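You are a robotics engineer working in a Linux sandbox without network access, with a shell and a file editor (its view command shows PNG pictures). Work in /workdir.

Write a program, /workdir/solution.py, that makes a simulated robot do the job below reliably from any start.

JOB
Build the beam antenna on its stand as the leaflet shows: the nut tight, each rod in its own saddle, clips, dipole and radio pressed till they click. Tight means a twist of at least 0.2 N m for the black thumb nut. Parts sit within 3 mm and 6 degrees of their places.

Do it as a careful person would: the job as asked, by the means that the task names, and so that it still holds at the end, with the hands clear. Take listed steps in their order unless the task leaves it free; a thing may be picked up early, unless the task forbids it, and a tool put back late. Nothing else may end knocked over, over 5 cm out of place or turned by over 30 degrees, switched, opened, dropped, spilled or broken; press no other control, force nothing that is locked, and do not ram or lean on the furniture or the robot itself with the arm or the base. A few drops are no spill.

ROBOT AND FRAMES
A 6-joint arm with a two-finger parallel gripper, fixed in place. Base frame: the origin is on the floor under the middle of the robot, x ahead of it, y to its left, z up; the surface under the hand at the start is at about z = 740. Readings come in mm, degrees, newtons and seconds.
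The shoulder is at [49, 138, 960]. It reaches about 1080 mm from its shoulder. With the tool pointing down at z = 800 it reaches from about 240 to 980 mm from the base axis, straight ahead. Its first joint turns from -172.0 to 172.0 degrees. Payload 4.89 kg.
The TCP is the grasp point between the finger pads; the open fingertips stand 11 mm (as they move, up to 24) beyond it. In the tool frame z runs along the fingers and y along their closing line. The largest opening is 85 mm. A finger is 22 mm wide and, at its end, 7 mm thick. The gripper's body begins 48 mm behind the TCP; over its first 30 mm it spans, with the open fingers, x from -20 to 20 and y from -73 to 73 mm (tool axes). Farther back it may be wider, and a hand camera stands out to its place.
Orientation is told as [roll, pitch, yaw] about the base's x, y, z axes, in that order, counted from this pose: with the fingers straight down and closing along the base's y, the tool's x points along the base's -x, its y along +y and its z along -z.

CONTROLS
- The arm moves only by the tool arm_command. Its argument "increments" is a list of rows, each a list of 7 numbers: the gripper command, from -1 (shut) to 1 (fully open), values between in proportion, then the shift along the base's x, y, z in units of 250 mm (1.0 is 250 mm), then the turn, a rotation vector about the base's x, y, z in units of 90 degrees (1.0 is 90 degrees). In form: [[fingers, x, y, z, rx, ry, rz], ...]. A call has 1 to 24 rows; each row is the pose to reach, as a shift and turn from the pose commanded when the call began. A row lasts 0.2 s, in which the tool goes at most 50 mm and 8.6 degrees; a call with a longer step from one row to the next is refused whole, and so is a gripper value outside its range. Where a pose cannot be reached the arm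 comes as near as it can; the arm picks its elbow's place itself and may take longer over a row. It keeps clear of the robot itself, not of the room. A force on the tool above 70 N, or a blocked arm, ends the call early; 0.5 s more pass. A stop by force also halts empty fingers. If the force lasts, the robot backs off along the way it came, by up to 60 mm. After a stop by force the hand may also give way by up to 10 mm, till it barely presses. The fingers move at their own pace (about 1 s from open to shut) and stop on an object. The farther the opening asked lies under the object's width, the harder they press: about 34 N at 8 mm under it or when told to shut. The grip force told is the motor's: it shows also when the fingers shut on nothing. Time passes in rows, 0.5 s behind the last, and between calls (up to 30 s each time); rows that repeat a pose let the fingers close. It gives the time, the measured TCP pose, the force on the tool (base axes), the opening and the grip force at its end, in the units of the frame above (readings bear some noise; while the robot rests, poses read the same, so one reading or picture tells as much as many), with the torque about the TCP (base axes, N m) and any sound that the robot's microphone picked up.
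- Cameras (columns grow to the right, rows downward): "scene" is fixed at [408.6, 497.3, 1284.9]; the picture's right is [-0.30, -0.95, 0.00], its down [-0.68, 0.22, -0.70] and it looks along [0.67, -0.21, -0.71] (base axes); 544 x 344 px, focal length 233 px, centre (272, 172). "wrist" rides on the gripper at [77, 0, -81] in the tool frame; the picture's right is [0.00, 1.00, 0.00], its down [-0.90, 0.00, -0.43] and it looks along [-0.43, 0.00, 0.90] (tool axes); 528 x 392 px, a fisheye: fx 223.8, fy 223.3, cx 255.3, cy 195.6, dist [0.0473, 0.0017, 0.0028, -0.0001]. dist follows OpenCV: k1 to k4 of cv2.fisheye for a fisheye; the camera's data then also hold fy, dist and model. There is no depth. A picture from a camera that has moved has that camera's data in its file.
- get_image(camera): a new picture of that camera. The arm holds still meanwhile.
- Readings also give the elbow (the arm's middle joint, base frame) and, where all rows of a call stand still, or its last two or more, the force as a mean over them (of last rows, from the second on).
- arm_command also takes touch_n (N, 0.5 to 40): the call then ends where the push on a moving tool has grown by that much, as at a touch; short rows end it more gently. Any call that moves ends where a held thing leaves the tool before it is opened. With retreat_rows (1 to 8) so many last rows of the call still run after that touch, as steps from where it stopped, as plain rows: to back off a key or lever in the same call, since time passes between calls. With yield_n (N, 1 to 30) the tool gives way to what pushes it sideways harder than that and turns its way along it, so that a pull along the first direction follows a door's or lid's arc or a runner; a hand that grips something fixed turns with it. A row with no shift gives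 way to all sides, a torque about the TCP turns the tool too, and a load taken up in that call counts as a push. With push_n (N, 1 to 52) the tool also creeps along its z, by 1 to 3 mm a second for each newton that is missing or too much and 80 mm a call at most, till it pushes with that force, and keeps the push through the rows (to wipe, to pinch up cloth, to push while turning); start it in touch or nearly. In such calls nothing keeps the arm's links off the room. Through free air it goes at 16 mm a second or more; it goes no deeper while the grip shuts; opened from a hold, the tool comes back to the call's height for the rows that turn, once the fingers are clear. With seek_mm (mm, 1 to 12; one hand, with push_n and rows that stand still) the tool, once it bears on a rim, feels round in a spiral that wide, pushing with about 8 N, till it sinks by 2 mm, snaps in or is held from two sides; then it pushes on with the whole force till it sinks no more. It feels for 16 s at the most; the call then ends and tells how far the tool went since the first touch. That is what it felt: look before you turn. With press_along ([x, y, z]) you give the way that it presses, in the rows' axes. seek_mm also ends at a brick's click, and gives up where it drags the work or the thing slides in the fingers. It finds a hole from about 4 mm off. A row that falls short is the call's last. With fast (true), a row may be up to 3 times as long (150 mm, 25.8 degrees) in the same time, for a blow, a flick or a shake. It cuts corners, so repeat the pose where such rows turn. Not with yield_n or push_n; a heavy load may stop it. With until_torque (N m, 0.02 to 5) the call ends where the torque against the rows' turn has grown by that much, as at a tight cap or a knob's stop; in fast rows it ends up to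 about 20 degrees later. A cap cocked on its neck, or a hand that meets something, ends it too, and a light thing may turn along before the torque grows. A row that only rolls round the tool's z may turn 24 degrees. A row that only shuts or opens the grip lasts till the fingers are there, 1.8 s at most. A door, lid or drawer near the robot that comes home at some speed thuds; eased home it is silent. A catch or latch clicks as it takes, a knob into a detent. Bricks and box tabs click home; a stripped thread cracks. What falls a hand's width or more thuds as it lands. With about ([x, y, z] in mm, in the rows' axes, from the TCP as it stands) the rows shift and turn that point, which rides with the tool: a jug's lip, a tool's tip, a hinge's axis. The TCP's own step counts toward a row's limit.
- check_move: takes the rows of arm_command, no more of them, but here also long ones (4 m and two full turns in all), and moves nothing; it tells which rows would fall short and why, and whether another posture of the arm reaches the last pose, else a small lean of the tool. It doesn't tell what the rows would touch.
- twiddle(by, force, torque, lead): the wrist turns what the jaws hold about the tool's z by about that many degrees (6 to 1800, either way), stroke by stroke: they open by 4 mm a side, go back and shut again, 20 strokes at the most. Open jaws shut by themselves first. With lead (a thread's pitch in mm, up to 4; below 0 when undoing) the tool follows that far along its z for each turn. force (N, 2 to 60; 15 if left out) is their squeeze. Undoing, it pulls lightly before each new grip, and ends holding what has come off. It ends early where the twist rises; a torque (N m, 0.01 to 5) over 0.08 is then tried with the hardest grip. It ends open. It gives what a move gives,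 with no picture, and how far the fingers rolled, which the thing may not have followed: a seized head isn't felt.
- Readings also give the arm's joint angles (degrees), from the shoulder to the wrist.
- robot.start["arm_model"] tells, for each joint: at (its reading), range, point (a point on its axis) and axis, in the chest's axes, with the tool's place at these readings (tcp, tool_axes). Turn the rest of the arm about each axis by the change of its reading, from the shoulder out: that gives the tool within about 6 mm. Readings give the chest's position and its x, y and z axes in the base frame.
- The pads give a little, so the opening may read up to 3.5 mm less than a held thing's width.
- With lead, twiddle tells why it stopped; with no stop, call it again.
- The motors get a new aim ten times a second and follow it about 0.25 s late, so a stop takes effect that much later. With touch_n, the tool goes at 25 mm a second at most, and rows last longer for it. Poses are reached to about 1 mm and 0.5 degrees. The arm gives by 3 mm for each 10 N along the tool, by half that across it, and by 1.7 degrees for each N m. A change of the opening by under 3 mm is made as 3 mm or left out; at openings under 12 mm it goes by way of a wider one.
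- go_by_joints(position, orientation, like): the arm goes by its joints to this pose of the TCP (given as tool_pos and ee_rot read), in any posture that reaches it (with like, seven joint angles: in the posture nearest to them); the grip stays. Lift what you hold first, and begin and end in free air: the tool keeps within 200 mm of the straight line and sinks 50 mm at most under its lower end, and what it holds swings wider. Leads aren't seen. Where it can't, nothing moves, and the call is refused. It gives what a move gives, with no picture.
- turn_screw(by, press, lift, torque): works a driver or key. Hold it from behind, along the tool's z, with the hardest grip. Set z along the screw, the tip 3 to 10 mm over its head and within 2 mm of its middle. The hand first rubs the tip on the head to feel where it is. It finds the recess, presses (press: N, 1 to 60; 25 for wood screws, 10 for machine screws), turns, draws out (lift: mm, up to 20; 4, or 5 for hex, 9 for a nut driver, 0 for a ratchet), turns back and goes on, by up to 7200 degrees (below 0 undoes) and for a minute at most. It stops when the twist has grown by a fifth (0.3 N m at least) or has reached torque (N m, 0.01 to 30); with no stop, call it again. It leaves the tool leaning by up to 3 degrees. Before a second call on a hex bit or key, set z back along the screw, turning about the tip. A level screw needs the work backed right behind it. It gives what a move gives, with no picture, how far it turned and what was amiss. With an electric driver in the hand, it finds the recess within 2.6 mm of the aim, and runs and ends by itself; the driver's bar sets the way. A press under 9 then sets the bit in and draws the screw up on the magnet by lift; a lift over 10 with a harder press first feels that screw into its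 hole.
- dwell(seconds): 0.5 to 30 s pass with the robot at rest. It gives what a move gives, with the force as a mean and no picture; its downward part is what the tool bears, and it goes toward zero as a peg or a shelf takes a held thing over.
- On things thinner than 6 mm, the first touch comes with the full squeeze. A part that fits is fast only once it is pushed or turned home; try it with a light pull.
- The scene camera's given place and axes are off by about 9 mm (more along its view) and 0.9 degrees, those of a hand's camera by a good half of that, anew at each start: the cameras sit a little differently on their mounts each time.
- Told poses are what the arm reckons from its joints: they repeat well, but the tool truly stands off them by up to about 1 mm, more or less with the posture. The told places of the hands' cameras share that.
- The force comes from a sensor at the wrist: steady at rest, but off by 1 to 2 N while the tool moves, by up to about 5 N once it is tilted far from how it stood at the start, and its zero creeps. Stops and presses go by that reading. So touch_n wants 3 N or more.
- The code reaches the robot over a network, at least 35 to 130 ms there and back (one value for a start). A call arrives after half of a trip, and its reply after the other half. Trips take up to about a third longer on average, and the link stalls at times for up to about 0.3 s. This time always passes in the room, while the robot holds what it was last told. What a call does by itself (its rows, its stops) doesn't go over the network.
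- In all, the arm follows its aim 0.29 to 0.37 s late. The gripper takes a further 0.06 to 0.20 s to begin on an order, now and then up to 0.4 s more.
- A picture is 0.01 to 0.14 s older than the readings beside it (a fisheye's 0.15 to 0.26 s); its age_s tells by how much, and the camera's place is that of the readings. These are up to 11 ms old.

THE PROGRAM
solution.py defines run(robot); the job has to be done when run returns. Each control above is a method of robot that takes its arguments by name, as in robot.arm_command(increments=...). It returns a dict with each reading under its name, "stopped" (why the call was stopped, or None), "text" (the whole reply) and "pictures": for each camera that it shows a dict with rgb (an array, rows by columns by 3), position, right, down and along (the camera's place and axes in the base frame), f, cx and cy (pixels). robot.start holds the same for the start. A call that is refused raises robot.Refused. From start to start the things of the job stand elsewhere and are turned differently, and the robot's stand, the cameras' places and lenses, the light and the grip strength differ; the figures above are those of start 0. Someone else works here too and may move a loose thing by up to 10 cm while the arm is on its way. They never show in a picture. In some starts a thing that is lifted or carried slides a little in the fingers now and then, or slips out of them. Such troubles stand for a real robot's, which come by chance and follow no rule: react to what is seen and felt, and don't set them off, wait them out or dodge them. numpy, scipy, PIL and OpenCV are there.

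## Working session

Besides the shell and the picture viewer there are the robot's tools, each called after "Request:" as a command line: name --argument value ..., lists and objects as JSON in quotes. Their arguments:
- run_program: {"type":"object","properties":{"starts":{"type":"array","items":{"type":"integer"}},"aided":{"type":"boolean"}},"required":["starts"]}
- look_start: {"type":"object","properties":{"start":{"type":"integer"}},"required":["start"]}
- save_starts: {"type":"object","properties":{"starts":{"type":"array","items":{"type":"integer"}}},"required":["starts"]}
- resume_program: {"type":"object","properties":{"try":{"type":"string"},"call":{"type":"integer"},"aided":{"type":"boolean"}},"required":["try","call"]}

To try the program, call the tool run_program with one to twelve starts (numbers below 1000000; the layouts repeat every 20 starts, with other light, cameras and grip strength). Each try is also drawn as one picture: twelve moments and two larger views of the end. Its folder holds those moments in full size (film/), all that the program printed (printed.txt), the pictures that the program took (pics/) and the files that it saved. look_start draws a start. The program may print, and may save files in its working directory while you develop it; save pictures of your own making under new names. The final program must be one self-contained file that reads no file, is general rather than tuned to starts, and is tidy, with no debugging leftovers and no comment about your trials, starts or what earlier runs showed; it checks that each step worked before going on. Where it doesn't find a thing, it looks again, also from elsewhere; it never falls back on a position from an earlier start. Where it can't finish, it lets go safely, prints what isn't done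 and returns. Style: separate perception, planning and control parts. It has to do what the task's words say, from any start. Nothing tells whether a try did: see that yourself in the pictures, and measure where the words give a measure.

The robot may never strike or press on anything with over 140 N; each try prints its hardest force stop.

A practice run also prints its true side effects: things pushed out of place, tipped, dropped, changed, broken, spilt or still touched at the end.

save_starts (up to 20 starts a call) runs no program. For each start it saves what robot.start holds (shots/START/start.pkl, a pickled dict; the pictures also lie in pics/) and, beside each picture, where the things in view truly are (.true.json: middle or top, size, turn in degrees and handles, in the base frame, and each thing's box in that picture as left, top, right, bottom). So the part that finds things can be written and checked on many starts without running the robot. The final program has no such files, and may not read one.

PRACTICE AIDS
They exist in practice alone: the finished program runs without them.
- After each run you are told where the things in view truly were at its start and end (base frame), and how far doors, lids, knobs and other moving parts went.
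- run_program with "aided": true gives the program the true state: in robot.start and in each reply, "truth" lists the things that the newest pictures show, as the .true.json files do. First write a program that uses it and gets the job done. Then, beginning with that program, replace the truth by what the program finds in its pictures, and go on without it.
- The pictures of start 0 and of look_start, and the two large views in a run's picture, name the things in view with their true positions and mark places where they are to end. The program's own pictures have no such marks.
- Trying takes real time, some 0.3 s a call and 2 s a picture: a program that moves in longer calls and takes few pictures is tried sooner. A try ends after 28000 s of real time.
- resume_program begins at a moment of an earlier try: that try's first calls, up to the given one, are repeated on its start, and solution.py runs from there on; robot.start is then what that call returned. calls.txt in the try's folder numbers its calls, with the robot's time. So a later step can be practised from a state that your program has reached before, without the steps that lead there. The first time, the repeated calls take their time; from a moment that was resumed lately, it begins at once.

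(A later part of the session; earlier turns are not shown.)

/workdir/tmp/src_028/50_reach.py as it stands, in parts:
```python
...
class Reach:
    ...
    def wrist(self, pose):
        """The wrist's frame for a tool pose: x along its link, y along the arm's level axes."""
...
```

View /workdir/runs/028_start210/film.png

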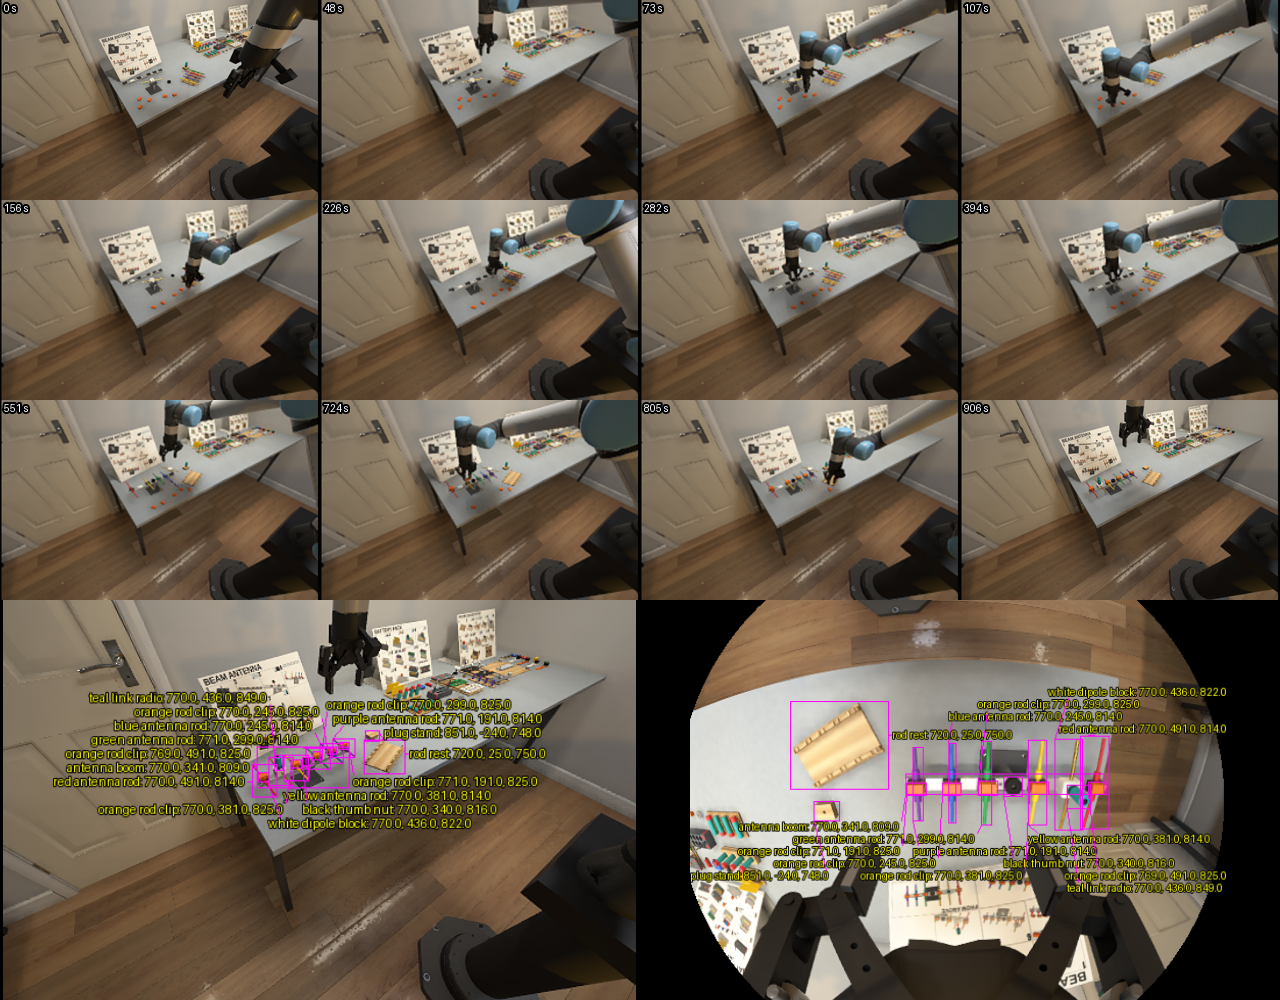

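Request:
run_program --starts '[212,213,214,215,216,217,218,219,220,221,222,223]' --aided false

```text
start 212: the program ran to its end; ended at 764 s after 389 calls; force stops 0; side effects: none; picture: runs/029_start212/film.png
truly, at the start (base frame, mm): antenna boom middle [762.0, 367.0, 755.0], turned -98.0 degrees; red antenna rod middle [657.0, 17.0, 759.0], turned -82.0 degrees; yellow antenna rod middle [642.0, 124.0, 759.0], turned -82.0 degrees; green antenna rod middle [663.0, -18.0, 759.0], turned -82.0 degrees; blue antenna rod middle [647.0, 88.0, 759.0], turned -82.0 degrees; purple antenna rod middle [652.0, 53.0, 759.0], turned -82.0 degrees; black thumb nut middle [687.0, 222.0, 747.0], turned 53.0 degrees; orange rod clip middle [546.0, 487.0, 747.0], turned -61.0 degrees; orange rod clip middle [590.0, 385.0, 747.0], turned -121.0 degrees; orange rod clip middle [645.0, 454.0, 747.0], turned -104.0 degrees; orange rod clip middle [569.0, 321.0, 747.0], turned -79.0 degrees; orange rod clip middle [577.0, 210.0, 747.0], turned -100.0 degrees; white dipole block middle [872.0, -67.0, 750.0], turned -98.0 degrees; teal link radio middle [881.0, 51.0, 773.0], turned -83.0 degrees; rod rest middle [652.0, 52.0, 750.0], turned -82.0 degrees
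truly, at the end (base frame, mm): antenna boom middle [670.0, 340.0, 809.0], turned -90.0 degrees; red antenna rod middle [670.0, 490.0, 814.0], turned -90.0 degrees; yellow antenna rod middle [670.0, 380.0, 814.0], turned -90.0 degrees; green antenna rod middle [671.0, 298.0, 814.0], turned -90.0 degrees; blue antenna rod middle [670.0, 243.0, 814.0], turned -90.0 degrees; purple antenna rod middle [671.0, 189.0, 814.0], turned -90.0 degrees; black thumb nut middle [670.0, 340.0, 816.0], turned -29.0 degrees; orange rod clip middle [670.0, 244.0, 825.0], turned -90.0 degrees; orange rod clip middle [670.0, 190.0, 825.0], turned -90.0 degrees; orange rod clip middle [670.0, 298.0, 825.0], turned -90.0 degrees; orange rod clip middle [670.0, 490.0, 825.0], turned -90.0 degrees; orange rod clip middle [670.0, 380.0, 825.0], turned -90.0 degrees; white dipole block middle [670.0, 435.0, 822.0], turned -90.0 degrees; teal link radio middle [670.0, 435.0, 849.0], turned -53.0 degrees; rod rest middle [652.0, 52.0, 750.0], turned -82.0 degrees; plug stand middle [881.0, 51.0, 748.0], turned -83.0 degrees
Setback: stopped in row 6: the held thing left the tool.
The antenna is built.

start 213: the program ran to its end; ended at 652 s after 340 calls; force stops 0; side effects: none; picture: runs/029_start213/film.png
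truly, at the start (base frame, mm): antenna boom middle [747.0, 351.0, 755.0], turned -88.0 degrees; red antenna rod middle [602.0, 21.0, 759.0], turned -69.0 degrees; yellow antenna rod middle [564.0, 122.0, 759.0], turned -69.0 degrees; green antenna rod middle [615.0, -13.0, 759.0], turned -69.0 degrees; blue antenna rod middle [577.0, 88.0, 759.0], turned -69.0 degrees; purple antenna rod middle [590.0, 54.0, 759.0], turned -69.0 degrees; black thumb nut middle [562.0, 489.0, 747.0], turned -130.0 degrees; orange rod clip middle [529.0, 555.0, 747.0], turned -66.0 degrees; orange rod clip middle [479.0, 547.0, 747.0], turned -63.0 degrees; orange rod clip middle [531.0, 327.0, 747.0], turned -63.0 degrees; orange rod clip middle [538.0, 244.0, 747.0], turned -84.0 degrees; orange rod clip middle [514.0, 418.0, 747.0], turned -100.0 degrees; white dipole block middle [727.0, 75.0, 750.0], turned -3.0 degrees; teal link radio middle [803.0, 49.0, 773.0], turned -97.0 degrees
truly, at the end (base frame, mm): antenna boom middle [620.0, 390.0, 809.0], turned -90.0 degrees; red antenna rod middle [621.0, 540.0, 814.0], turned -90.0 degrees; yellow antenna rod middle [621.0, 430.0, 814.0], turned -91.0 degrees; green antenna rod middle [620.0, 348.0, 814.0], turned -90.0 degrees; blue antenna rod middle [620.0, 294.0, 814.0], turned -90.0 degrees; purple antenna rod middle [620.0, 240.0, 814.0], turned -90.0 degrees; black thumb nut middle [620.0, 390.0, 816.0], turned 143.0 degrees; orange rod clip middle [620.0, 294.0, 825.0], turned -90.0 degrees; orange rod clip middle [619.0, 240.0, 825.0], turned -90.0 degrees; orange rod clip middle [621.0, 540.0, 825.0], turned 90.0 degrees; orange rod clip middle [620.0, 430.0, 825.0], turned 89.0 degrees; orange rod clip middle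 [620.0, 348.0, 825.0], turned -90.0 degrees; white dipole block middle [621.0, 485.0, 822.0], turned 90.0 degrees; teal link radio middle [621.0, 485.0, 849.0], turned -67.0 degrees; rod rest middle [590.0, 54.0, 750.0], turned -69.0 degrees; leaflet middle [930.0, 341.0, 873.0], turned -90.0 degrees
Setback: the clip isn't between the fingers.
The antenna is built.

start 214: the program ran to its end; ended at 643 s after 334 calls; force stops 0; side effects: none; picture: runs/029_start214/film.png
truly, at the start (base frame, mm): antenna boom middle [866.0, 389.0, 755.0], turned -81.0 degrees; red antenna rod middle [691.0, 190.0, 759.0], turned -100.0 degrees; yellow antenna rod middle [710.0, 296.0, 759.0], turned -100.0 degrees; green antenna rod middle [685.0, 154.0, 759.0], turned -100.0 degrees; blue antenna rod middle [704.0, 261.0, 759.0], turned -100.0 degrees; purple antenna rod middle [698.0, 225.0, 759.0], turned -100.0 degrees; black thumb nut middle [670.0, 567.0, 747.0], turned 91.0 degrees; orange rod clip middle [573.0, 627.0, 747.0], turned -94.0 degrees; orange rod clip middle [623.0, 468.0, 747.0], turned -72.0 degrees; orange rod clip middle [642.0, 413.0, 747.0], turned -81.0 degrees; orange rod clip middle [579.0, 483.0, 747.0], turned -74.0 degrees; orange rod clip middle [622.0, 364.0, 747.0], turned -74.0 degrees; white dipole block middle [949.0, 29.0, 750.0], turned 159.0 degrees; teal link radio middle [842.0, 112.0, 773.0], turned -58.0 degrees; rod rest middle [698.0, 225.0, 750.0], turned -100.0 degrees
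truly, at the end (base frame, mm): antenna boom middle [720.0, 440.0, 809.0], turned -90.0 degrees; red antenna rod middle [720.0, 590.0, 814.0], turned -90.0 degrees; yellow antenna rod middle [721.0, 480.0, 814.0], turned -90.0 degrees; green antenna rod middle [720.0, 398.0, 814.0], turned -90.0 degrees; blue antenna rod middle [721.0, 344.0, 814.0], turned -90.0 degrees; purple antenna rod middle [720.0, 290.0, 814.0], turned -90.0 degrees; black thumb nut middle [720.0, 440.0, 816.0], turned 11.0 degrees; orange rod clip middle [720.0, 480.0, 825.0], turned -90.0 degrees; orange rod clip middle [720.0, 290.0, 825.0], turned -90.0 degrees; orange rod clip middle [720.0, 344.0, 825.0], turned -90.0 degrees; orange rod clip middle [720.0, 398.0, 825.0], turned -90.0 degrees; orange rod clip middle [720.0, 590.0, 825.0], turned -90.0 degrees; white dipole block middle [720.0, 535.0, 822.0], turned 90.0 degrees; teal link radio middle [720.0, 535.0, 849.0], turned -27.0 degrees; rod rest middle [698.0, 226.0, 750.0], turned -100.0 degrees; plug stand middle [842.0, 112.0, 748.0], turned -58.0 degrees
The antenna is built.

start 215: the program ran to its end; ended at 670 s after 338 calls; force stops 0; side effects: none; picture: runs/029_start215/film.png
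truly, at the start (base frame, mm): antenna boom middle [774.0, 266.0, 755.0], turned -93.0 degrees; red antenna rod middle [597.0, 44.0, 759.0], turned -76.0 degrees; yellow antenna rod middle [572.0, 149.0, 759.0], turned -76.0 degrees; green antenna rod middle [606.0, 9.0, 759.0], turned -76.0 degrees; blue antenna rod middle [580.0, 114.0, 759.0], turned -76.0 degrees; purple antenna rod middle [589.0, 79.0, 759.0], turned -76.0 degrees; black thumb nut middle [650.0, -58.0, 747.0], turned -176.0 degrees; orange rod clip middle [642.0, 430.0, 747.0], turned -68.0 degrees; orange rod clip middle [566.0, 497.0, 747.0], turned -58.0 degrees; orange rod clip middle [567.0, 449.0, 747.0], turned -87.0 degrees; orange rod clip middle [603.0, 279.0, 747.0], turned -64.0 degrees; orange rod clip middle [550.0, 278.0, 747.0], turned -71.0 degrees; white dipole block middle [837.0, -68.0, 750.0], turned 5.0 degrees; teal link radio middle [725.0, 33.0, 773.0], turned -121.0 degrees; rod rest middle [589.0, 79.0, 750.0], turned -76.0 degrees; plug stand middle [725.0, 33.0, 748.0], turned -121.0 degrees
truly, at the end (base frame, mm): antenna boom middle [670.0, 340.0, 809.0], turned -90.0 degrees; red antenna rod middle [670.0, 490.0, 814.0], turned -90.0 degrees; yellow antenna rod middle [670.0, 380.0, 814.0], turned -90.0 degrees; green antenna rod middle [670.0, 298.0, 814.0], turned -90.0 degrees; blue antenna rod middle [671.0, 244.0, 814.0], turned -90.0 degrees; purple antenna rod middle [670.0, 190.0, 814.0], turned -90.0 degrees; black thumb nut middle [670.0, 340.0, 816.0], turned 127.0 degrees; orange rod clip middle [670.0, 244.0, 825.0], turned 90.0 degrees; orange rod clip middle [670.0, 298.0, 825.0], turned 90.0 degrees; orange rod clip middle [670.0, 190.0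, 825.0], turned -90.0 degrees; orange rod clip middle [670.0, 380.0, 825.0], turned 90.0 degrees; orange rod clip middle [670.0, 490.0, 825.0], turned -90.0 degrees; white dipole block middle [670.0, 435.0, 822.0], turned 90.0 degrees; teal link radio middle [670.0, 435.0, 849.0], turned -91.0 degrees; rod rest middle [589.0, 79.0, 750.0], turned -76.0 degrees; plug stand middle [725.0, 33.0, 748.0], turned -121.0 degrees
The antenna is built.

start 216: the program ran to its end; ended at 750 s after 386 calls; force stops 0; side effects: none; picture: runs/029_start216/film.png
truly, at the start (base frame, mm): antenna boom middle [871.0, 401.0, 755.0], turned -77.0 degrees; red antenna rod middle [709.0, 22.0, 759.0], turned -72.0 degrees; yellow antenna rod middle [676.0, 125.0, 759.0], turned -72.0 degrees; green antenna rod middle [720.0, -12.0, 759.0], turned -72.0 degrees; blue antenna rod middle [687.0, 91.0, 759.0], turned -72.0 degrees; purple antenna rod middle [698.0, 56.0, 759.0], turned -72.0 degrees; black thumb nut middle [773.0, 295.0, 747.0], turned -57.0 degrees; orange rod clip middle [660.0, 497.0, 747.0], turned -128.0 degrees; orange rod clip middle [599.0, 543.0, 747.0], turned -115.0 degrees; orange rod clip middle [654.0, 297.0, 747.0], turned -54.0 degrees; orange rod clip middle [626.0, 355.0, 747.0], turned -61.0 degrees; orange rod clip middle [578.0, 425.0, 747.0], turned -52.0 degrees; white dipole block middle [890.0, -8.0, 750.0], turned 45.0 degrees; teal link radio middle [862.0, 129.0, 773.0], turned -108.0 degrees
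truly, at the end (base frame, mm): antenna boom middle [720.0, 390.0, 809.0], turned -90.0 degrees; red antenna rod middle [720.0, 540.0, 814.0], turned -90.0 degrees; yellow antenna rod middle [721.0, 429.0, 814.0], turned -90.0 degrees; green antenna rod middle [720.0, 348.0, 814.0], turned -90.0 degrees; blue antenna rod middle [720.0, 294.0, 814.0], turned -90.0 degrees; purple antenna rod middle [721.0, 240.0, 814.0], turned -90.0 degrees; black thumb nut middle [720.0, 390.0, 816.0], turned -149.0 degrees; orange rod clip middle [720.0, 240.0, 825.0], turned -90.0 degrees; orange rod clip middle [720.0, 294.0, 825.0], turned -90.0 degrees; orange rod clip middle [720.0, 540.0, 825.0], turned -90.0 degrees; orange rod clip middle [720.0, 430.0, 825.0], turned 90.0 degrees; orange rod clip middle [720.0, 348.0, 825.0], turned 90.0 degrees; white dipole block middle [720.0, 485.0, 822.0], turned 90.0 degrees; teal link radio middle [720.0, 485.0, 849.0], turned -68.0 degrees; rod rest middle [698.0, 56.0, 750.0], turned -72.0 degrees; plug stand middle [862.0, 129.0, 748.0], turned -108.0 degrees
Setback: stopped in row 10: the held thing left the tool.
Setback: the nut isn't where it was seen.
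The antenna is built.

start 217: the program ran to its end; ended at 685 s after 349 calls; force stops 0; side effects: none; picture: runs/029_start217/film.png
truly, at the start (base frame, mm): antenna boom middle [812.0, 295.0, 755.0], turned -77.0 degrees; red antenna rod middle [592.0, -74.0, 759.0], turned -109.0 degrees; yellow antenna rod middle [627.0, 28.0, 759.0], turned -109.0 degrees; green antenna rod middle [581.0, -108.0, 759.0], turned -109.0 degrees; blue antenna rod middle [616.0, -6.0, 759.0], turned -109.0 degrees; purple antenna rod middle [604.0, -40.0, 759.0], turned -109.0 degrees; black thumb nut middle [582.0, 194.0, 747.0], turned 92.0 degrees; orange rod clip middle [631.0, 463.0, 747.0], turned -77.0 degrees; orange rod clip middle [656.0, 383.0, 747.0], turned -115.0 degrees; orange rod clip middle [592.0, 248.0, 747.0], turned -64.0 degrees; orange rod clip middle [518.0, 255.0, 747.0], turned -76.0 degrees; orange rod clip middle [557.0, 125.0, 747.0], turned -113.0 degrees; white dipole block middle [777.0, -27.0, 750.0], turned -3.0 degrees; teal link radio middle [854.0, -17.0, 773.0], turned -117.0 degrees; rod rest middle [604.0, -41.0, 750.0], turned -109.0 degrees
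truly, at the end (base frame, mm): antenna boom middle [670.0, 290.0, 809.0], turned -90.0 degrees; red antenna rod middle [670.0, 440.0, 814.0], turned -90.0 degrees; yellow antenna rod middle [671.0, 330.0, 814.0], turned -90.0 degrees; green antenna rod middle [671.0, 248.0, 814.0], turned -90.0 degrees; blue antenna rod middle [670.0, 194.0, 814.0], turned -90.0 degrees; purple antenna rod middle [670.0, 140.0, 814.0], turned -90.0 degrees; black thumb nut middle [670.0, 290.0, 816.0], turned 11.0 degrees; orange rod clip middle [670.0, 194.0, 825.0], turned -90.0 degrees; orange rod clip middle [670.0, 140.0, 825.0], turned 90.0 degrees; orange rod clip middle [670.0, 330.0, 825.0], turned 90.0 degrees; orange rod clip middle [670.0, 440.0, 825.0], turned -90.0 degrees; orange rod clip middle [670.0, 248.0, 825.0], turned -90.0 degrees; white dipole block middle [670.0, 385.0, 822.0], turned 90.0 degrees; teal link radio middle [670.0, 385.0, 849.0], turned -87.0 degrees; rod rest middle [604.0, -41.0, 750.0], turned -109.0 degrees; plug stand middle [854.0, -17.0, 748.0], turned -117.0 degrees
Setback: the clip isn't between the fingers.
The antenna is built.

start 218: the program ran to its end; ended at 821 s after 430 calls; force stops 0; side effects: none; picture: runs/029_start218/film.png
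truly, at the start (base frame, mm): antenna boom middle [673.0, 371.0, 755.0], turned -97.0 degrees; red antenna rod middle [500.0, -24.0, 759.0], turned -95.0 degrees; yellow antenna rod middle [509.0, 83.0, 759.0], turned -95.0 degrees; green antenna rod middle [497.0, -60.0, 759.0], turned -95.0 degrees; blue antenna rod middle [506.0, 48.0, 759.0], turned -95.0 degrees; purple antenna rod middle [503.0, 12.0, 759.0], turned -95.0 degrees; black thumb nut middle [516.0, 232.0, 747.0], turned -142.0 degrees; orange rod clip middle [565.0, 505.0, 747.0], turned -78.0 degrees; orange rod clip middle [456.0, 521.0, 747.0], turned -90.0 degrees; orange rod clip middle [436.0, 413.0, 747.0], turned -56.0 degrees; orange rod clip middle [482.0, 346.0, 747.0], turned -63.0 degrees; orange rod clip middle [454.0, 276.0, 747.0], turned -56.0 degrees; white dipole block middle [648.0, 12.0, 750.0], turned 15.0 degrees; teal link radio middle [730.0, 98.0, 773.0], turned -89.0 degrees; rod rest middle [503.0, 11.0, 750.0], turned -95.0 degrees; plug stand middle [730.0, 98.0, 748.0], turned -89.0 degrees
truly, at the end (base frame, mm): antenna boom middle [570.0, 340.0, 809.0], turned -90.0 degrees; red antenna rod middle [570.0, 490.0, 814.0], turned -90.0 degrees; yellow antenna rod middle [571.0, 381.0, 814.0], turned -90.0 degrees; green antenna rod middle [571.0, 298.0, 814.0], turned -90.0 degrees; blue antenna rod middle [570.0, 245.0, 814.0], turned -90.0 degrees; purple antenna rod middle [570.0, 190.0, 814.0], turned -90.0 degrees; black thumb nut middle [570.0, 340.0, 816.0], turned 132.0 degrees; orange rod clip middle [570.0, 298.0, 825.0], turned -90.0 degrees; orange rod clip middle [570.0, 190.0, 825.0], turned -90.0 degrees; orange rod clip middle [570.0, 244.0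, 825.0], turned -90.0 degrees; orange rod clip middle [570.0, 490.0, 825.0], turned 90.0 degrees; orange rod clip middle [570.0, 380.0, 825.0], turned -90.0 degrees; white dipole block middle [570.0, 435.0, 822.0], turned 90.0 degrees; teal link radio middle [570.0, 435.0, 849.0], turned -97.0 degrees; rod rest middle [503.0, 13.0, 750.0], turned -95.0 degrees; plug stand middle [730.0, 98.0, 748.0], turned -89.0 degrees
Setback: the clip isn't between the fingers.
Setback: the radio isn't where it was seen.
Setback: the radio isn't where it was seen.
The antenna is built.

start 219: the program ran to its end; ended at 649 s after 334 calls; force stops 0; side effects: none; picture: runs/029_start219/film.png
truly, at the start (base frame, mm): antenna boom middle [834.0, 465.0, 755.0], turned -99.0 degrees; red antenna rod middle [600.0, 109.0, 759.0], turned -110.0 degrees; yellow antenna rod middle [638.0, 211.0, 759.0], turned -110.0 degrees; green antenna rod middle [588.0, 76.0, 759.0], turned -110.0 degrees; blue antenna rod middle [625.0, 177.0, 759.0], turned -110.0 degrees; purple antenna rod middle [613.0, 143.0, 759.0], turned -110.0 degrees; black thumb nut middle [721.0, 521.0, 747.0], turned -34.0 degrees; orange rod clip middle [581.0, 583.0, 747.0], turned -68.0 degrees; orange rod clip middle [519.0, 570.0, 747.0], turned -57.0 degrees; orange rod clip middle [582.0, 439.0, 747.0], turned -68.0 degrees; orange rod clip middle [571.0, 531.0, 747.0], turned -72.0 degrees; orange rod clip middle [524.0, 376.0, 747.0], turned -81.0 degrees; white dipole block middle [754.0, 355.0, 750.0], turned -4.0 degrees; teal link radio middle [798.0, 107.0, 773.0], turned -64.0 degrees; rod rest middle [612.0, 143.0, 750.0], turned -110.0 degrees
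truly, at the end (base frame, mm): antenna boom middle [670.0, 440.0, 809.0], turned -90.0 degrees; red antenna rod middle [670.0, 591.0, 814.0], turned -90.0 degrees; yellow antenna rod middle [670.0, 481.0, 814.0], turned -90.0 degrees; green antenna rod middle [671.0, 399.0, 814.0], turned -90.0 degrees; blue antenna rod middle [670.0, 345.0, 814.0], turned -90.0 degrees; purple antenna rod middle [671.0, 290.0, 814.0], turned -90.0 degrees; black thumb nut middle [670.0, 440.0, 816.0], turned -119.0 degrees; orange rod clip middle [670.0, 344.0, 825.0], turned -90.0 degrees; orange rod clip middle [671.0, 290.0, 825.0], turned -90.0 degrees; orange rod clip middle [670.0, 398.0, 825.0], turned -90.0 degrees; orange rod clip middle [670.0, 590.0, 825.0], turned -90.0 degrees; orange rod clip middle [670.0, 480.0, 825.0], turned -89.0 degrees; white dipole block middle [670.0, 535.0, 822.0], turned -90.0 degrees; teal link radio middle [670.0, 535.0, 849.0], turned -34.0 degrees; rod rest middle [613.0, 145.0, 750.0], turned -110.0 degrees; plug stand middle [798.0, 107.0, 748.0], turned -64.0 degrees
The antenna is built.

start 220: the program ran to its end; ended at 649 s after 332 calls; force stops 0; side effects: none; picture: runs/029_start220/film.png
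truly, at the start (base frame, mm): antenna boom middle [811.0, 306.0, 755.0], turned -81.0 degrees; red antenna rod middle [634.0, 73.0, 759.0], turned -52.0 degrees; yellow antenna rod middle [568.0, 158.0, 759.0], turned -52.0 degrees; green antenna rod middle [656.0, 44.0, 759.0], turned -52.0 degrees; blue antenna rod middle [590.0, 130.0, 759.0], turned -52.0 degrees; purple antenna rod middle [612.0, 101.0, 759.0], turned -52.0 degrees; black thumb nut middle [591.0, 401.0, 747.0], turned -23.0 degrees; orange rod clip middle [636.0, 565.0, 747.0], turned -112.0 degrees; orange rod clip middle [568.0, 477.0, 747.0], turned -70.0 degrees; orange rod clip middle [549.0, 534.0, 747.0], turned -68.0 degrees; orange rod clip middle [510.0, 464.0, 747.0], turned -72.0 degrees; orange rod clip middle [512.0, 277.0, 747.0], turned -92.0 degrees; white dipole block middle [676.0, 293.0, 750.0], turned 73.0 degrees; teal link radio middle [923.0, 115.0, 773.0], turned -123.0 degrees; rod rest middle [612.0, 101.0, 750.0], turned -52.0 degrees
truly, at the end (base frame, mm): antenna boom middle [670.0, 391.0, 809.0], turned -90.0 degrees; red antenna rod middle [670.0, 541.0, 814.0], turned -90.0 degrees; yellow antenna rod middle [671.0, 430.0, 814.0], turned -90.0 degrees; green antenna rod middle [671.0, 349.0, 814.0], turned -90.0 degrees; blue antenna rod middle [670.0, 295.0, 814.0], turned -90.0 degrees; purple antenna rod middle [671.0, 241.0, 814.0], turned -90.0 degrees; black thumb nut middle [670.0, 390.0, 816.0], turned -179.0 degrees; orange rod clip middle [670.0, 349.0, 825.0], turned -90.0 degrees; orange rod clip middle [670.0, 295.0, 825.0], turned -90.0 degrees; orange rod clip middle [670.0, 431.0, 825.0], turned -90.0 degrees; orange rod clip middle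 [670.0, 241.0, 825.0], turned -90.0 degrees; orange rod clip middle [670.0, 541.0, 825.0], turned -90.0 degrees; white dipole block middle [670.0, 486.0, 822.0], turned 90.0 degrees; teal link radio middle [670.0, 486.0, 849.0], turned -92.0 degrees; rod rest middle [610.0, 105.0, 750.0], turned -52.0 degrees
Setback: the nut isn't between the fingers.
The antenna is built.

start 221: the program ran to its end; ended at 681 s after 342 calls; force stops 0; side effects: none; picture: runs/029_start221/film.png
truly, at the start (base frame, mm): antenna boom middle [765.0, 381.0, 755.0], turned -93.0 degrees; red antenna rod middle [654.0, 144.0, 759.0], turned -90.0 degrees; yellow antenna rod middle [653.0, 252.0, 759.0], turned -90.0 degrees; green antenna rod middle [654.0, 108.0, 759.0], turned -90.0 degrees; blue antenna rod middle [653.0, 216.0, 759.0], turned -90.0 degrees; purple antenna rod middle [654.0, 180.0, 759.0], turned -90.0 degrees; black thumb nut middle [550.0, 193.0, 747.0], turned 24.0 degrees; orange rod clip middle [597.0, 596.0, 747.0], turned -78.0 degrees; orange rod clip middle [558.0, 540.0, 747.0], turned -78.0 degrees; orange rod clip middle [541.0, 448.0, 747.0], turned -99.0 degrees; orange rod clip middle [498.0, 497.0, 747.0], turned -64.0 degrees; orange rod clip middle [560.0, 304.0, 747.0], turned -92.0 degrees; white dipole block middle [796.0, -4.0, 750.0], turned 86.0 degrees; teal link radio middle [807.0, 126.0, 773.0], turned -111.0 degrees; rod rest middle [654.0, 179.0, 750.0], turned -90.0 degrees; teal cell middle [755.0, -249.0, 755.0], turned -90.0 degrees
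truly, at the end (base frame, mm): antenna boom middle [620.0, 440.0, 809.0], turned -90.0 degrees; red antenna rod middle [620.0, 590.0, 814.0], turned -90.0 degrees; yellow antenna rod middle [620.0, 479.0, 814.0], turned -90.0 degrees; green antenna rod middle [620.0, 398.0, 814.0], turned -90.0 degrees; blue antenna rod middle [620.0, 344.0, 814.0], turned -90.0 degrees; purple antenna rod middle [620.0, 290.0, 814.0], turned -90.0 degrees; black thumb nut middle [620.0, 440.0, 816.0], turned -58.0 degrees; orange rod clip middle [620.0, 480.0, 825.0], turned -90.0 degrees; orange rod clip middle [620.0, 344.0, 825.0], turned -90.0 degrees; orange rod clip middle [620.0, 398.0, 825.0], turned -90.0 degrees; orange rod clip middle [620.0, 290.0, 825.0], turned -90.0 degrees; orange rod clip middle [620.0, 590.0, 825.0], turned -90.0 degrees; white dipole block middle [620.0, 535.0, 822.0], turned 90.0 degrees; teal link radio middle [620.0, 535.0, 849.0], turned -81.0 degrees; rod rest middle [654.0, 179.0, 750.0], turned -90.0 degrees; plug stand middle [807.0, 126.0, 748.0], turned -111.0 degrees
The antenna is built.

start 222: the program ran to its end; ended at 720 s after 371 calls; force stops 0; side effects: none; picture: runs/029_start222/film.png
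truly, at the start (base frame, mm): antenna boom middle [844.0, 472.0, 755.0], turned -92.0 degrees; red antenna rod middle [596.0, 176.0, 759.0], turned -117.0 degrees; yellow antenna rod middle [644.0, 273.0, 759.0], turned -117.0 degrees; green antenna rod middle [579.0, 144.0, 759.0], turned -117.0 degrees; blue antenna rod middle [628.0, 240.0, 759.0], turned -117.0 degrees; purple antenna rod middle [612.0, 208.0, 759.0], turned -117.0 degrees; black thumb nut middle [722.0, 350.0, 747.0], turned 158.0 degrees; orange rod clip middle [581.0, 501.0, 747.0], turned -126.0 degrees; orange rod clip middle [561.0, 581.0, 747.0], turned -67.0 degrees; orange rod clip middle [536.0, 500.0, 747.0], turned -95.0 degrees; orange rod clip middle [518.0, 404.0, 747.0], turned -87.0 degrees; orange rod clip middle [576.0, 380.0, 747.0], turned -117.0 degrees; white dipole block middle [784.0, 344.0, 750.0], turned 175.0 degrees; teal link radio middle [766.0, 153.0, 773.0], turned -111.0 degrees; rod rest middle [612.0, 208.0, 750.0], turned -117.0 degrees
truly, at the end (base frame, mm): antenna boom middle [670.0, 440.0, 809.0], turned -90.0 degrees; red antenna rod middle [671.0, 590.0, 814.0], turned -90.0 degrees; yellow antenna rod middle [670.0, 480.0, 814.0], turned -89.0 degrees; green antenna rod middle [671.0, 398.0, 814.0], turned -90.0 degrees; blue antenna rod middle [671.0, 344.0, 814.0], turned -90.0 degrees; purple antenna rod middle [671.0, 290.0, 814.0], turned -90.0 degrees; black thumb nut middle [670.0, 440.0, 816.0], turned 76.0 degrees; orange rod clip middle [670.0, 398.0, 825.0], turned -90.0 degrees; orange rod clip middle [670.0, 480.0, 825.0], turned -90.0 degrees; orange rod clip middle [670.0, 290.0, 825.0], turned -90.0 degrees; orange rod clip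 middle [670.0, 590.0, 825.0], turned -90.0 degrees; orange rod clip middle [670.0, 344.0, 825.0], turned -90.0 degrees; white dipole block middle [670.0, 535.0, 822.0], turned 90.0 degrees; teal link radio middle [670.0, 535.0, 849.0], turned -81.0 degrees; rod rest middle [612.0, 209.0, 750.0], turned -117.0 degrees; plug stand middle [766.0, 153.0, 748.0], turned -111.0 degrees
Setback: the clip isn't between the fingers.
The antenna is built.

start 223: the program ran to its end; ended at 704 s after 346 calls; force stops 0; side effects: none; picture: runs/029_start223/film.png
truly, at the start (base frame, mm): antenna boom middle [727.0, 304.0, 755.0], turned -91.0 degrees; red antenna rod middle [609.0, -26.0, 759.0], turned -91.0 degrees; yellow antenna rod middle [611.0, 82.0, 759.0], turned -91.0 degrees; green antenna rod middle [609.0, -62.0, 759.0], turned -91.0 degrees; blue antenna rod middle [610.0, 46.0, 759.0], turned -91.0 degrees; purple antenna rod middle [610.0, 10.0, 759.0], turned -91.0 degrees; black thumb nut middle [662.0, -179.0, 747.0], turned -111.0 degrees; orange rod clip middle [536.0, 384.0, 747.0], turned -118.0 degrees; orange rod clip middle [475.0, 374.0, 747.0], turned -96.0 degrees; orange rod clip middle [565.0, 450.0, 747.0], turned -94.0 degrees; orange rod clip middle [521.0, 279.0, 747.0], turned -105.0 degrees; orange rod clip middle [538.0, 209.0, 747.0], turned -93.0 degrees; white dipole block middle [737.0, 16.0, 750.0], turned 174.0 degrees; teal link radio middle [835.0, -16.0, 773.0], turned -97.0 degrees; rod rest middle [610.0, 9.0, 750.0], turned -91.0 degrees
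truly, at the end (base frame, mm): antenna boom middle [620.0, 290.0, 809.0], turned -90.0 degrees; red antenna rod middle [621.0, 441.0, 814.0], turned -90.0 degrees; yellow antenna rod middle [620.0, 331.0, 814.0], turned -90.0 degrees; green antenna rod middle [621.0, 249.0, 814.0], turned -90.0 degrees; blue antenna rod middle [620.0, 194.0, 814.0], turned -90.0 degrees; purple antenna rod middle [621.0, 140.0, 814.0], turned -90.0 degrees; black thumb nut middle [620.0, 290.0, 816.0], turned -164.0 degrees; orange rod clip middle [620.0, 194.0, 825.0], turned -90.0 degrees; orange rod clip middle [620.0, 248.0, 825.0], turned -89.0 degrees; orange rod clip middle [620.0, 140.0, 825.0], turned -90.0 degrees; orange rod clip middle [620.0, 440.0, 825.0], turned -90.0 degrees; orange rod clip middle [620.0, 330.0, 825.0], turned -90.0 degrees; white dipole block middle [620.0, 385.0, 822.0], turned -90.0 degrees; teal link radio middle [620.0, 385.0, 849.0], turned -67.0 degrees; rod rest middle [610.0, 11.0, 750.0], turned -91.0 degrees
The antenna is built.
```

```bash
cd /workdir && cmp solution.py tmp/final_028.py && echo same; ls runs/029_start213; head -c 900 runs/029_start213/calls.txt; echo; for d in runs/028_* runs/029_*; do echo "$d: $(grep -v '^$' $d/printed.txt | tr '\n' '|')"; done; grep -n "between the fingers\|where it was seen" solution.py
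```

```text
same
calls.txt
film
film.png
pics
printed.txt
solution.py
1 3.7 s arm_command
2 3.7 s get_image
3 7.0 s arm_command
4 7.0 s get_image
5 9.5 s arm_command
6 9.5 s get_image
7 12.6 s arm_command
8 12.6 s get_image
9 17.2 s arm_command
10 17.2 s get_image
11 19.1 s arm_command
12 19.1 s get_image
13 23.0 s arm_command
14 23.1 s get_image
15 27.0 s arm_command
16 27.1 s get_image
17 29.1 s arm_command
18 29.1 s get_image
19 33.2 s arm_command
20 33.2 s get_image
21 46.2 s arm_command
22 46.3 s get_image
23 48.9 s arm_command
24 53.5 s arm_command
25 53.6 s get_image
26 57.1 s arm_command
27 58.5 s arm_command
28 60.0 s arm_command
29 64.1 s arm_command
30 64.1 s get_image
31 65.6 s arm_command
32 68.0 s arm_command
33 69.6 s arm_command
34 71.5 s arm_command
35 72.8 s arm_command
36 76.4 s arm_command
37 76.5 s get_image
38 80.0 s arm_command
39 81.4 s arm_command
40 82.9 s arm_command
41 86.9 s arm_command
42 87.0 s get_image
43 88.5 s arm_command
runs/028_start200: The antenna is built.|
runs/028_start201: The antenna is built.|
runs/028_start202: The antenna is built.|
runs/028_start203: Setback: stopped in row 10: the held thing left the tool.|The antenna is built.|
runs/028_start204: The antenna is built.|
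runs/028_start205: The antenna is built.|
runs/028_start206: The antenna is built.|
runs/028_start207: The antenna is built.|
runs/028_start208: Setback: the blue rod doesn't go on to its seat.|The antenna is built.|
runs/028_start209: The antenna is built.|
runs/028_start210: Setback: stopped in row 10: the held thing left the tool.|The antenna is built.|
runs/028_start211: The antenna is built.|
runs/029_start212: Setback: stopped in row 6: the held thing left the tool.|The antenna is built.|
runs/029_start213: Setback: the clip isn't between the fingers.|The antenna is built.|
runs/029_start214: The antenna is built.|
runs/029_start215: The antenna is built.|
runs/029_start216: Setback: stopped in row 10: the held thing left the tool.|Setback: the nut isn't where it was seen.|The antenna is built.|
runs/029_start217: Setback: the clip isn't between the fingers.|The antenna is built.|
runs/029_start218: Setback: the clip isn't between the fingers.|Setback: the radio isn't where it was seen.|Setback: the radio isn't where it was seen.|The antenna is built.|
runs/029_start219: The antenna is built.|
runs/029_start220: Setback: the nut isn't between the fingers.|The antenna is built.|
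runs/029_start221: The antenna is built.|
runs/029_start222: Setback: the clip isn't between the fingers.|The antenna is built.|
runs/029_start223: The antenna is built.|
1194:    """Fits a part between the fingers; held and the fit's pose are in the tool frame."""
1844:        self.width = None    # its width between the fingers,
1917:            return "isn't where it was seen"
1922:        return "isn't between the fingers" if abs(arm.opening - way.pinch.width + 1.0) > 3.0 else None
1939:        """Notes from a view how the part now sits between the fingers; tells whether it is seen there."""
```

View /workdir/runs/029_start218/film.png

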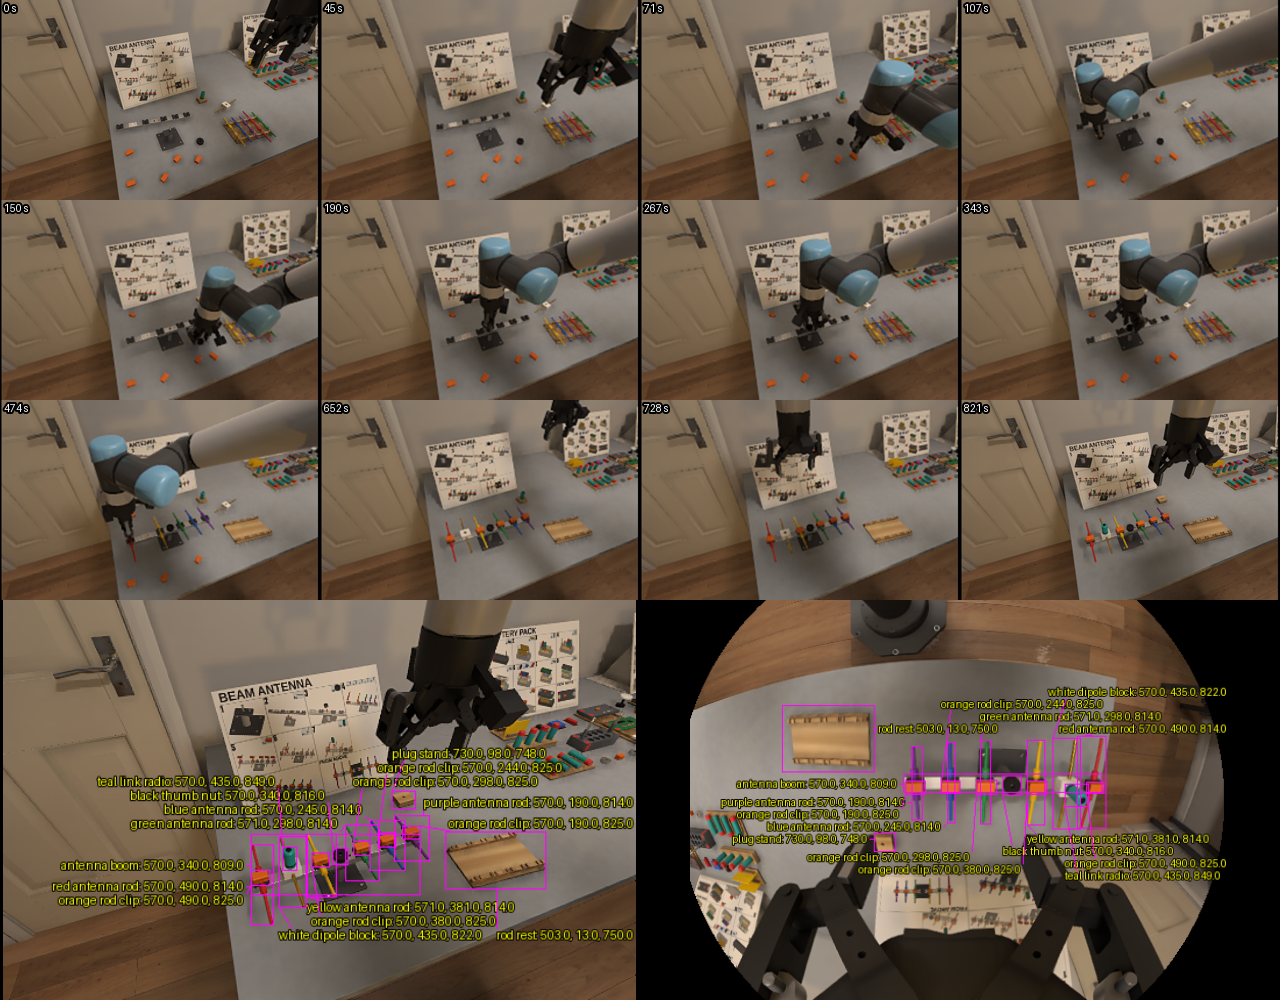

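```bash
cd /workdir && ls runs/029_start218/film; ls runs/029_start218/pics | grep png | tail -32 | tr '\n' ' '; echo; sed -n '325,430p' runs/029_start218/calls.txt | awk '{printf "%s:%s:%s ", $1,$2,substr($4,1,3)}'; echo; sed -n 1835,1990p solution.py
```

```text
00_0s.png
01_45s.png
02_71s.png
03_107s.png
04_150s.png
05_190s.png
06_267s.png
07_343s.png
08_474s.png
09_652s.png
10_728s.png
11_821s.png
395_wrist.png 397_wrist.png 399_wrist.png 401_wrist.png 403_wrist.png 405_wrist.png 408_wrist.png 412_wrist.png 416_wrist.png 421_wrist.png 423_wrist.png 425_wrist.png 427_wrist.png 430_wrist.png 432_wrist.png 434_wrist.png 436_wrist.png 438_wrist.png 441_wrist.png 443_wrist.png 445_wrist.png 447_wrist.png 449_wrist.png 451_wrist.png 454_wrist.png 456_wrist.png 460_wrist.png 463_wrist.png 468_wrist.png 476_wrist.png 479_wrist.png 481_wrist.png 
325:634.6:arm 326:634.6:get 327:636.9:arm 328:636.9:get 329:639.5:arm 330:639.5:get 331:642.7:arm 332:642.7:get 333:646.1:arm 334:646.2:get 335:648.8:arm 336:648.8:get 337:652.0:arm 338:652.1:get 339:655.7:arm 340:655.8:get 341:659.6:arm 342:659.7:get 343:664.5:arm 344:665.5:arm 345:665.6:get 346:669.3:arm 347:669.4:get 348:672.2:arm 349:672.2:get 350:674.6:arm 351:674.6:get 352:676.9:arm 353:676.9:get 354:681.1:arm 355:681.2:get 356:685.2:arm 357:685.3:get 358:689.4:arm 359:689.4:get 360:694.2:arm 361:698.9:arm 362:700.1:arm 363:700.1:get 364:703.3:arm 365:708.0:arm 366:710.1:arm 367:710.1:get 368:711.0:arm 369:712.3:arm 370:715.3:arm 371:716.8:arm 372:716.8:get 373:719.3:arm 374:719.3:get 375:721.8:arm 376:721.9:get 377:724.6:arm 378:724.7:get 379:728.1:arm 380:728.1:get 381:730.8:arm 382:730.8:get 383:734.0:arm 384:734.0:get 385:737.7:arm 386:737.7:get 387:741.5:arm 388:741.5:get 389:746.3:arm 390:747.4:arm 391:747.4:get 392:751.1:arm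 393:751.2:get 394:754.1:arm 395:754.1:get 396:756.6:arm 397:756.6:get 398:759.0:arm 399:759.0:get 400:763.3:arm 401:763.3:get 402:767.4:arm 403:767.5:get 404:771.5:arm 405:771.6:get 406:776.3:arm 407:780.9:arm 408:782.2:arm 409:782.2:get 410:786.4:arm 411:790.7:arm 412:790.7:get 413:794.3:arm 414:795.5:arm 415:797.2:arm 416:801.2:arm 417:801.3:get 418:802.9:arm 419:804.9:arm 420:807.2:arm 421:808.8:arm 422:809.9:arm 423:811.7:arm 424:811.8:get 425:814.3:arm 426:815.9:arm 427:816.0:get 428:818.4:arm 429:818.5:get 430:821.3:arm 
# ----------------------------------------------------------------------------

class Hand:
    """The gripper and what it holds."""

    def __init__(self, arm, scene, planner):
        self.arm, self.scene, self.planner = arm, scene, planner
        self.part = None     # the part in the hand,
        self.held = None     # its pose in the tool frame,
        self.width = None    # its width between the fingers,
        self.refuge = None   # and a pose at which it can be set down

    def clutter(self):
        return Clutter(self.scene.things([self.part]))

    def tool_for(self, pose):
        """The tool's pose that brings the held part to a pose."""
        return pose @ inverse(self.held)

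    def gap(self, pose):
        """How far the held part stands above a pose."""
        return (self.arm.pose @ self.held - pose)[2, 3]

    def grips(self):
        return self.arm.opening > self.arm.asked_opening + 2.5 and "left the tool" not in self.arm.stop

    def go(self, target):
        """Takes the hand, with what it holds, to a pose by a clear way."""
        solids = hand_solids(self.arm.opening)
        if self.part:
            solids += placed(self.part.kind.solids, self.held)
        self.arm.travel(*self.planner.route(self.arm.aim, target, solids, self.clutter()))

    def views_round(self, point, kind):
        """Yields slanting pictures of a place from up to four sides, from as low as the things there allow."""
        arm = self.arm
        things = points_of(self.scene.things())
        top = things[np.linalg.norm((things - point)[:, :2], axis=1) < 150, 2].max(initial=BENCH_Z)
        height = max(top + 40, point[2] + 65 + 0.6 * size_of(kind))
        for yaw in (45, -45, -135, 135):
            above = hand_at(*point[:2], height, arm.reach.posture(hand_at(*point))[0] + yaw)
            for aside in (0.45, 0.2, -0.2, -0.6, 0.9, -1.1, 1.3):
                tool = above @ shift(aside * (height - point[2]))
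                if arm.reach.allows(tool) and self.scene.bench.open_at(placed(hand_solids(0), tool)):
                    self.go(tool)
                    arm.open_wide()
                    yield arm.look()
                    break

    def pick(self, part, way, refuge=None):
        """Takes a part up, after a last look at it."""
        arm = self.arm
        part.pose = way.source
        views = []
        if slant(part.pose @ way.grip) > 20:
            views = list(itertools.islice(self.views_round(middle_of(part.kind, part.pose), part.kind), 2))
        planned = way.source @ way.grip
        arm.set_opening(way.opening)
        self.go(backed(planned, way.back))
        trouble = self._grasp(part, way, views)
        if trouble:
            arm.set_opening(way.opening)
            arm.travel(backed(planned, way.back), pace=15)
            self.planner.shunned.append(planned)
            part.lose(way.source, part.tumbled)
            raise Setback(f"the {part.kind.name} {trouble}")
        tool = part.pose @ way.grip
        miss = (inverse(tool) @ arm.pose)[:3, 3] * (1, 0, 1)
        self.part, self.held, self.width = part, inverse(way.grip @ shift(*miss)), way.pinch.width
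        self.refuge = part.pose if refuge is None else refuge
        if arm.feel(backed(arm.aim, 16), force=12) or not self.grips():
            raise Setback(f"the {part.kind.name} didn't come up")
        if angle_between(tool[:3, 2], -UP) > 5:
            arm.travel(backed(tool, way.back), pace=15)

    def _grasp(self, part, way, views):
        """Shuts the fingers on a part; tells what went wrong, if anything."""
        arm = self.arm
        if way.back > Planner.LOOK_BACK:
            arm.travel(backed(part.pose @ way.grip, Planner.LOOK_BACK), pace=15)
        if not self.scene.refit(views or [arm.look()], part):
            self.scene.mirages.append((part.kind, part.pose))
            return "isn't where it was seen"
        tool = part.pose @ way.grip
        if arm.feel(backed(tool, 25), tool) and distance(arm.pose, tool) > 2.5:
            return "can't be reached: something is in the way"
        arm.set_opening(way.pinch.width - 10)
        return "isn't between the fingers" if abs(arm.opening - way.pinch.width + 1.0) > 3.0 else None

    def drag(self, part, drag):
        """Drags a part into the open; after that its place isn't known."""
        arm, opening = self.arm, drag.width + Planner.LET_GO
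        arm.set_opening(opening)
        self.go(backed(drag.landing, Planner.LOOK_BACK))
        if not arm.feel(backed(drag.landing, 25), drag.landing):
            arm.feel(drag.start)
            arm.set_opening(0.0)
            arm.feel(raised(drag.end, 1.5), force=10)
            arm.set_opening(opening)
            arm.travel(drag.end, pace=12)
        part.lose(arm.aim)
        arm.travel(backed(arm.aim, Planner.LOOK_BACK), pace=15)

    def refit(self, view):
        """Notes from a view how the part now sits between the fingers; tells whether it is seen there."""
        fit = fit_held(view, self.part.kind, self.held, self.scene.screens([self.part], view.tool[:3, 3], 200))
        if fit.good(0.45, 10):
            self.held = fit.pose
        return fit.good(0.45, 10)

    def let_go(self, pose):
        arm = self.arm
        self.part.pose, self.part = pose, None
        arm.set_opening(self.width + Planner.LET_GO)
        arm.travel(backed(arm.aim, 12), backed(arm.aim, Planner.LOOK_BACK), pace=15)

    def set_down(self):
        """Puts the held part on its refuge."""
        self.go(raised(self.tool_for(self.refuge), 20))
        self.refit(self.arm.look())
        self.arm.travel(raised(self.tool_for(self.refuge), 12), pace=5)
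        self.arm.feel(raised(self.tool_for(self.refuge), -3), force=3, pace=2)
        if not self.grips():
            raise Setback(f"the {self.part.kind.name} slipped out")
        self.let_go(self.refuge)

    def empty(self):
        """After a setback: sets down what the hand still holds, or notes that it has lost it."""
        if not self.part:
            return
        self.arm.set_opening(self.width - 10)
        if self.grips():
            self.set_down()
        else:
            self.part.lose(self.arm.pose)
            self.part = None


# ----------------------------------------------------------------------------
# Control: the job.
# ----------------------------------------------------------------------------

@dataclass(frozen=True)
class Joint:
    """How a part goes on to its seat; the heights are over the seat."""
    meets: float             # here it first meets the stud, pegs or hole
    entered: float           # below this, they have entered
    snap_top: float = 0.0    # for a part that clicks home: the height of its top


JOINTS = {BOOM: Joint(24.0, 3.0), NUT: Joint(8.0, 6.4), CLIP: Joint(7.0, 3.8, 13.0),
          DIPOLE: Joint(7.0, 4.0, DIPOLE_Z), RADIO: Joint(9.0, 5.5, 42.0),
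          **{rod: Joint(12.0, 3.0) for rod in RODS.values()}}
NUT_PITCH = 1.0
NUT_STROKES = 60
NUT_TORQUE = 0.4
```

```bash
cd /workdir && python3 -c "
from PIL import Image
import glob
fs=['runs/029_start218/film/'+n for n in ['08_474s.png','09_652s.png','10_728s.png','11_821s.png']]
ims=[Image.open(f).convert('RGB') for f in fs]
print(ims[0].size)
w,h=ims[0].size
o=Image.new('RGB',(2*w,2*h))
for i,m in enumerate(ims): o.paste(m,((i%2)*w,(i//2)*h))
o.save('tmp/v218.png')
ps=sorted(glob.glob('runs/029_start218/pics/*wrist.png'))
print(len(ps), [p[-13:-10] for p in ps[-62:]])
"
```

```text
(640, 400)
102 ['263', '266', '272', '280', '283', '289', '297', '300', '306', '314', '317', '322', '330', '333', '338', '347', '350', '355', '365', '368', '373', '375', '377', '379', '381', '383', '386', '388', '390', '393', '395', '397', '399', '401', '403', '405', '408', '412', '416', '421', '423', '425', '427', '430', '432', '434', '436', '438', '441', '443', '445', '447', '449', '451', '454', '456', '460', '463', '468', '476', '479', '481']
```

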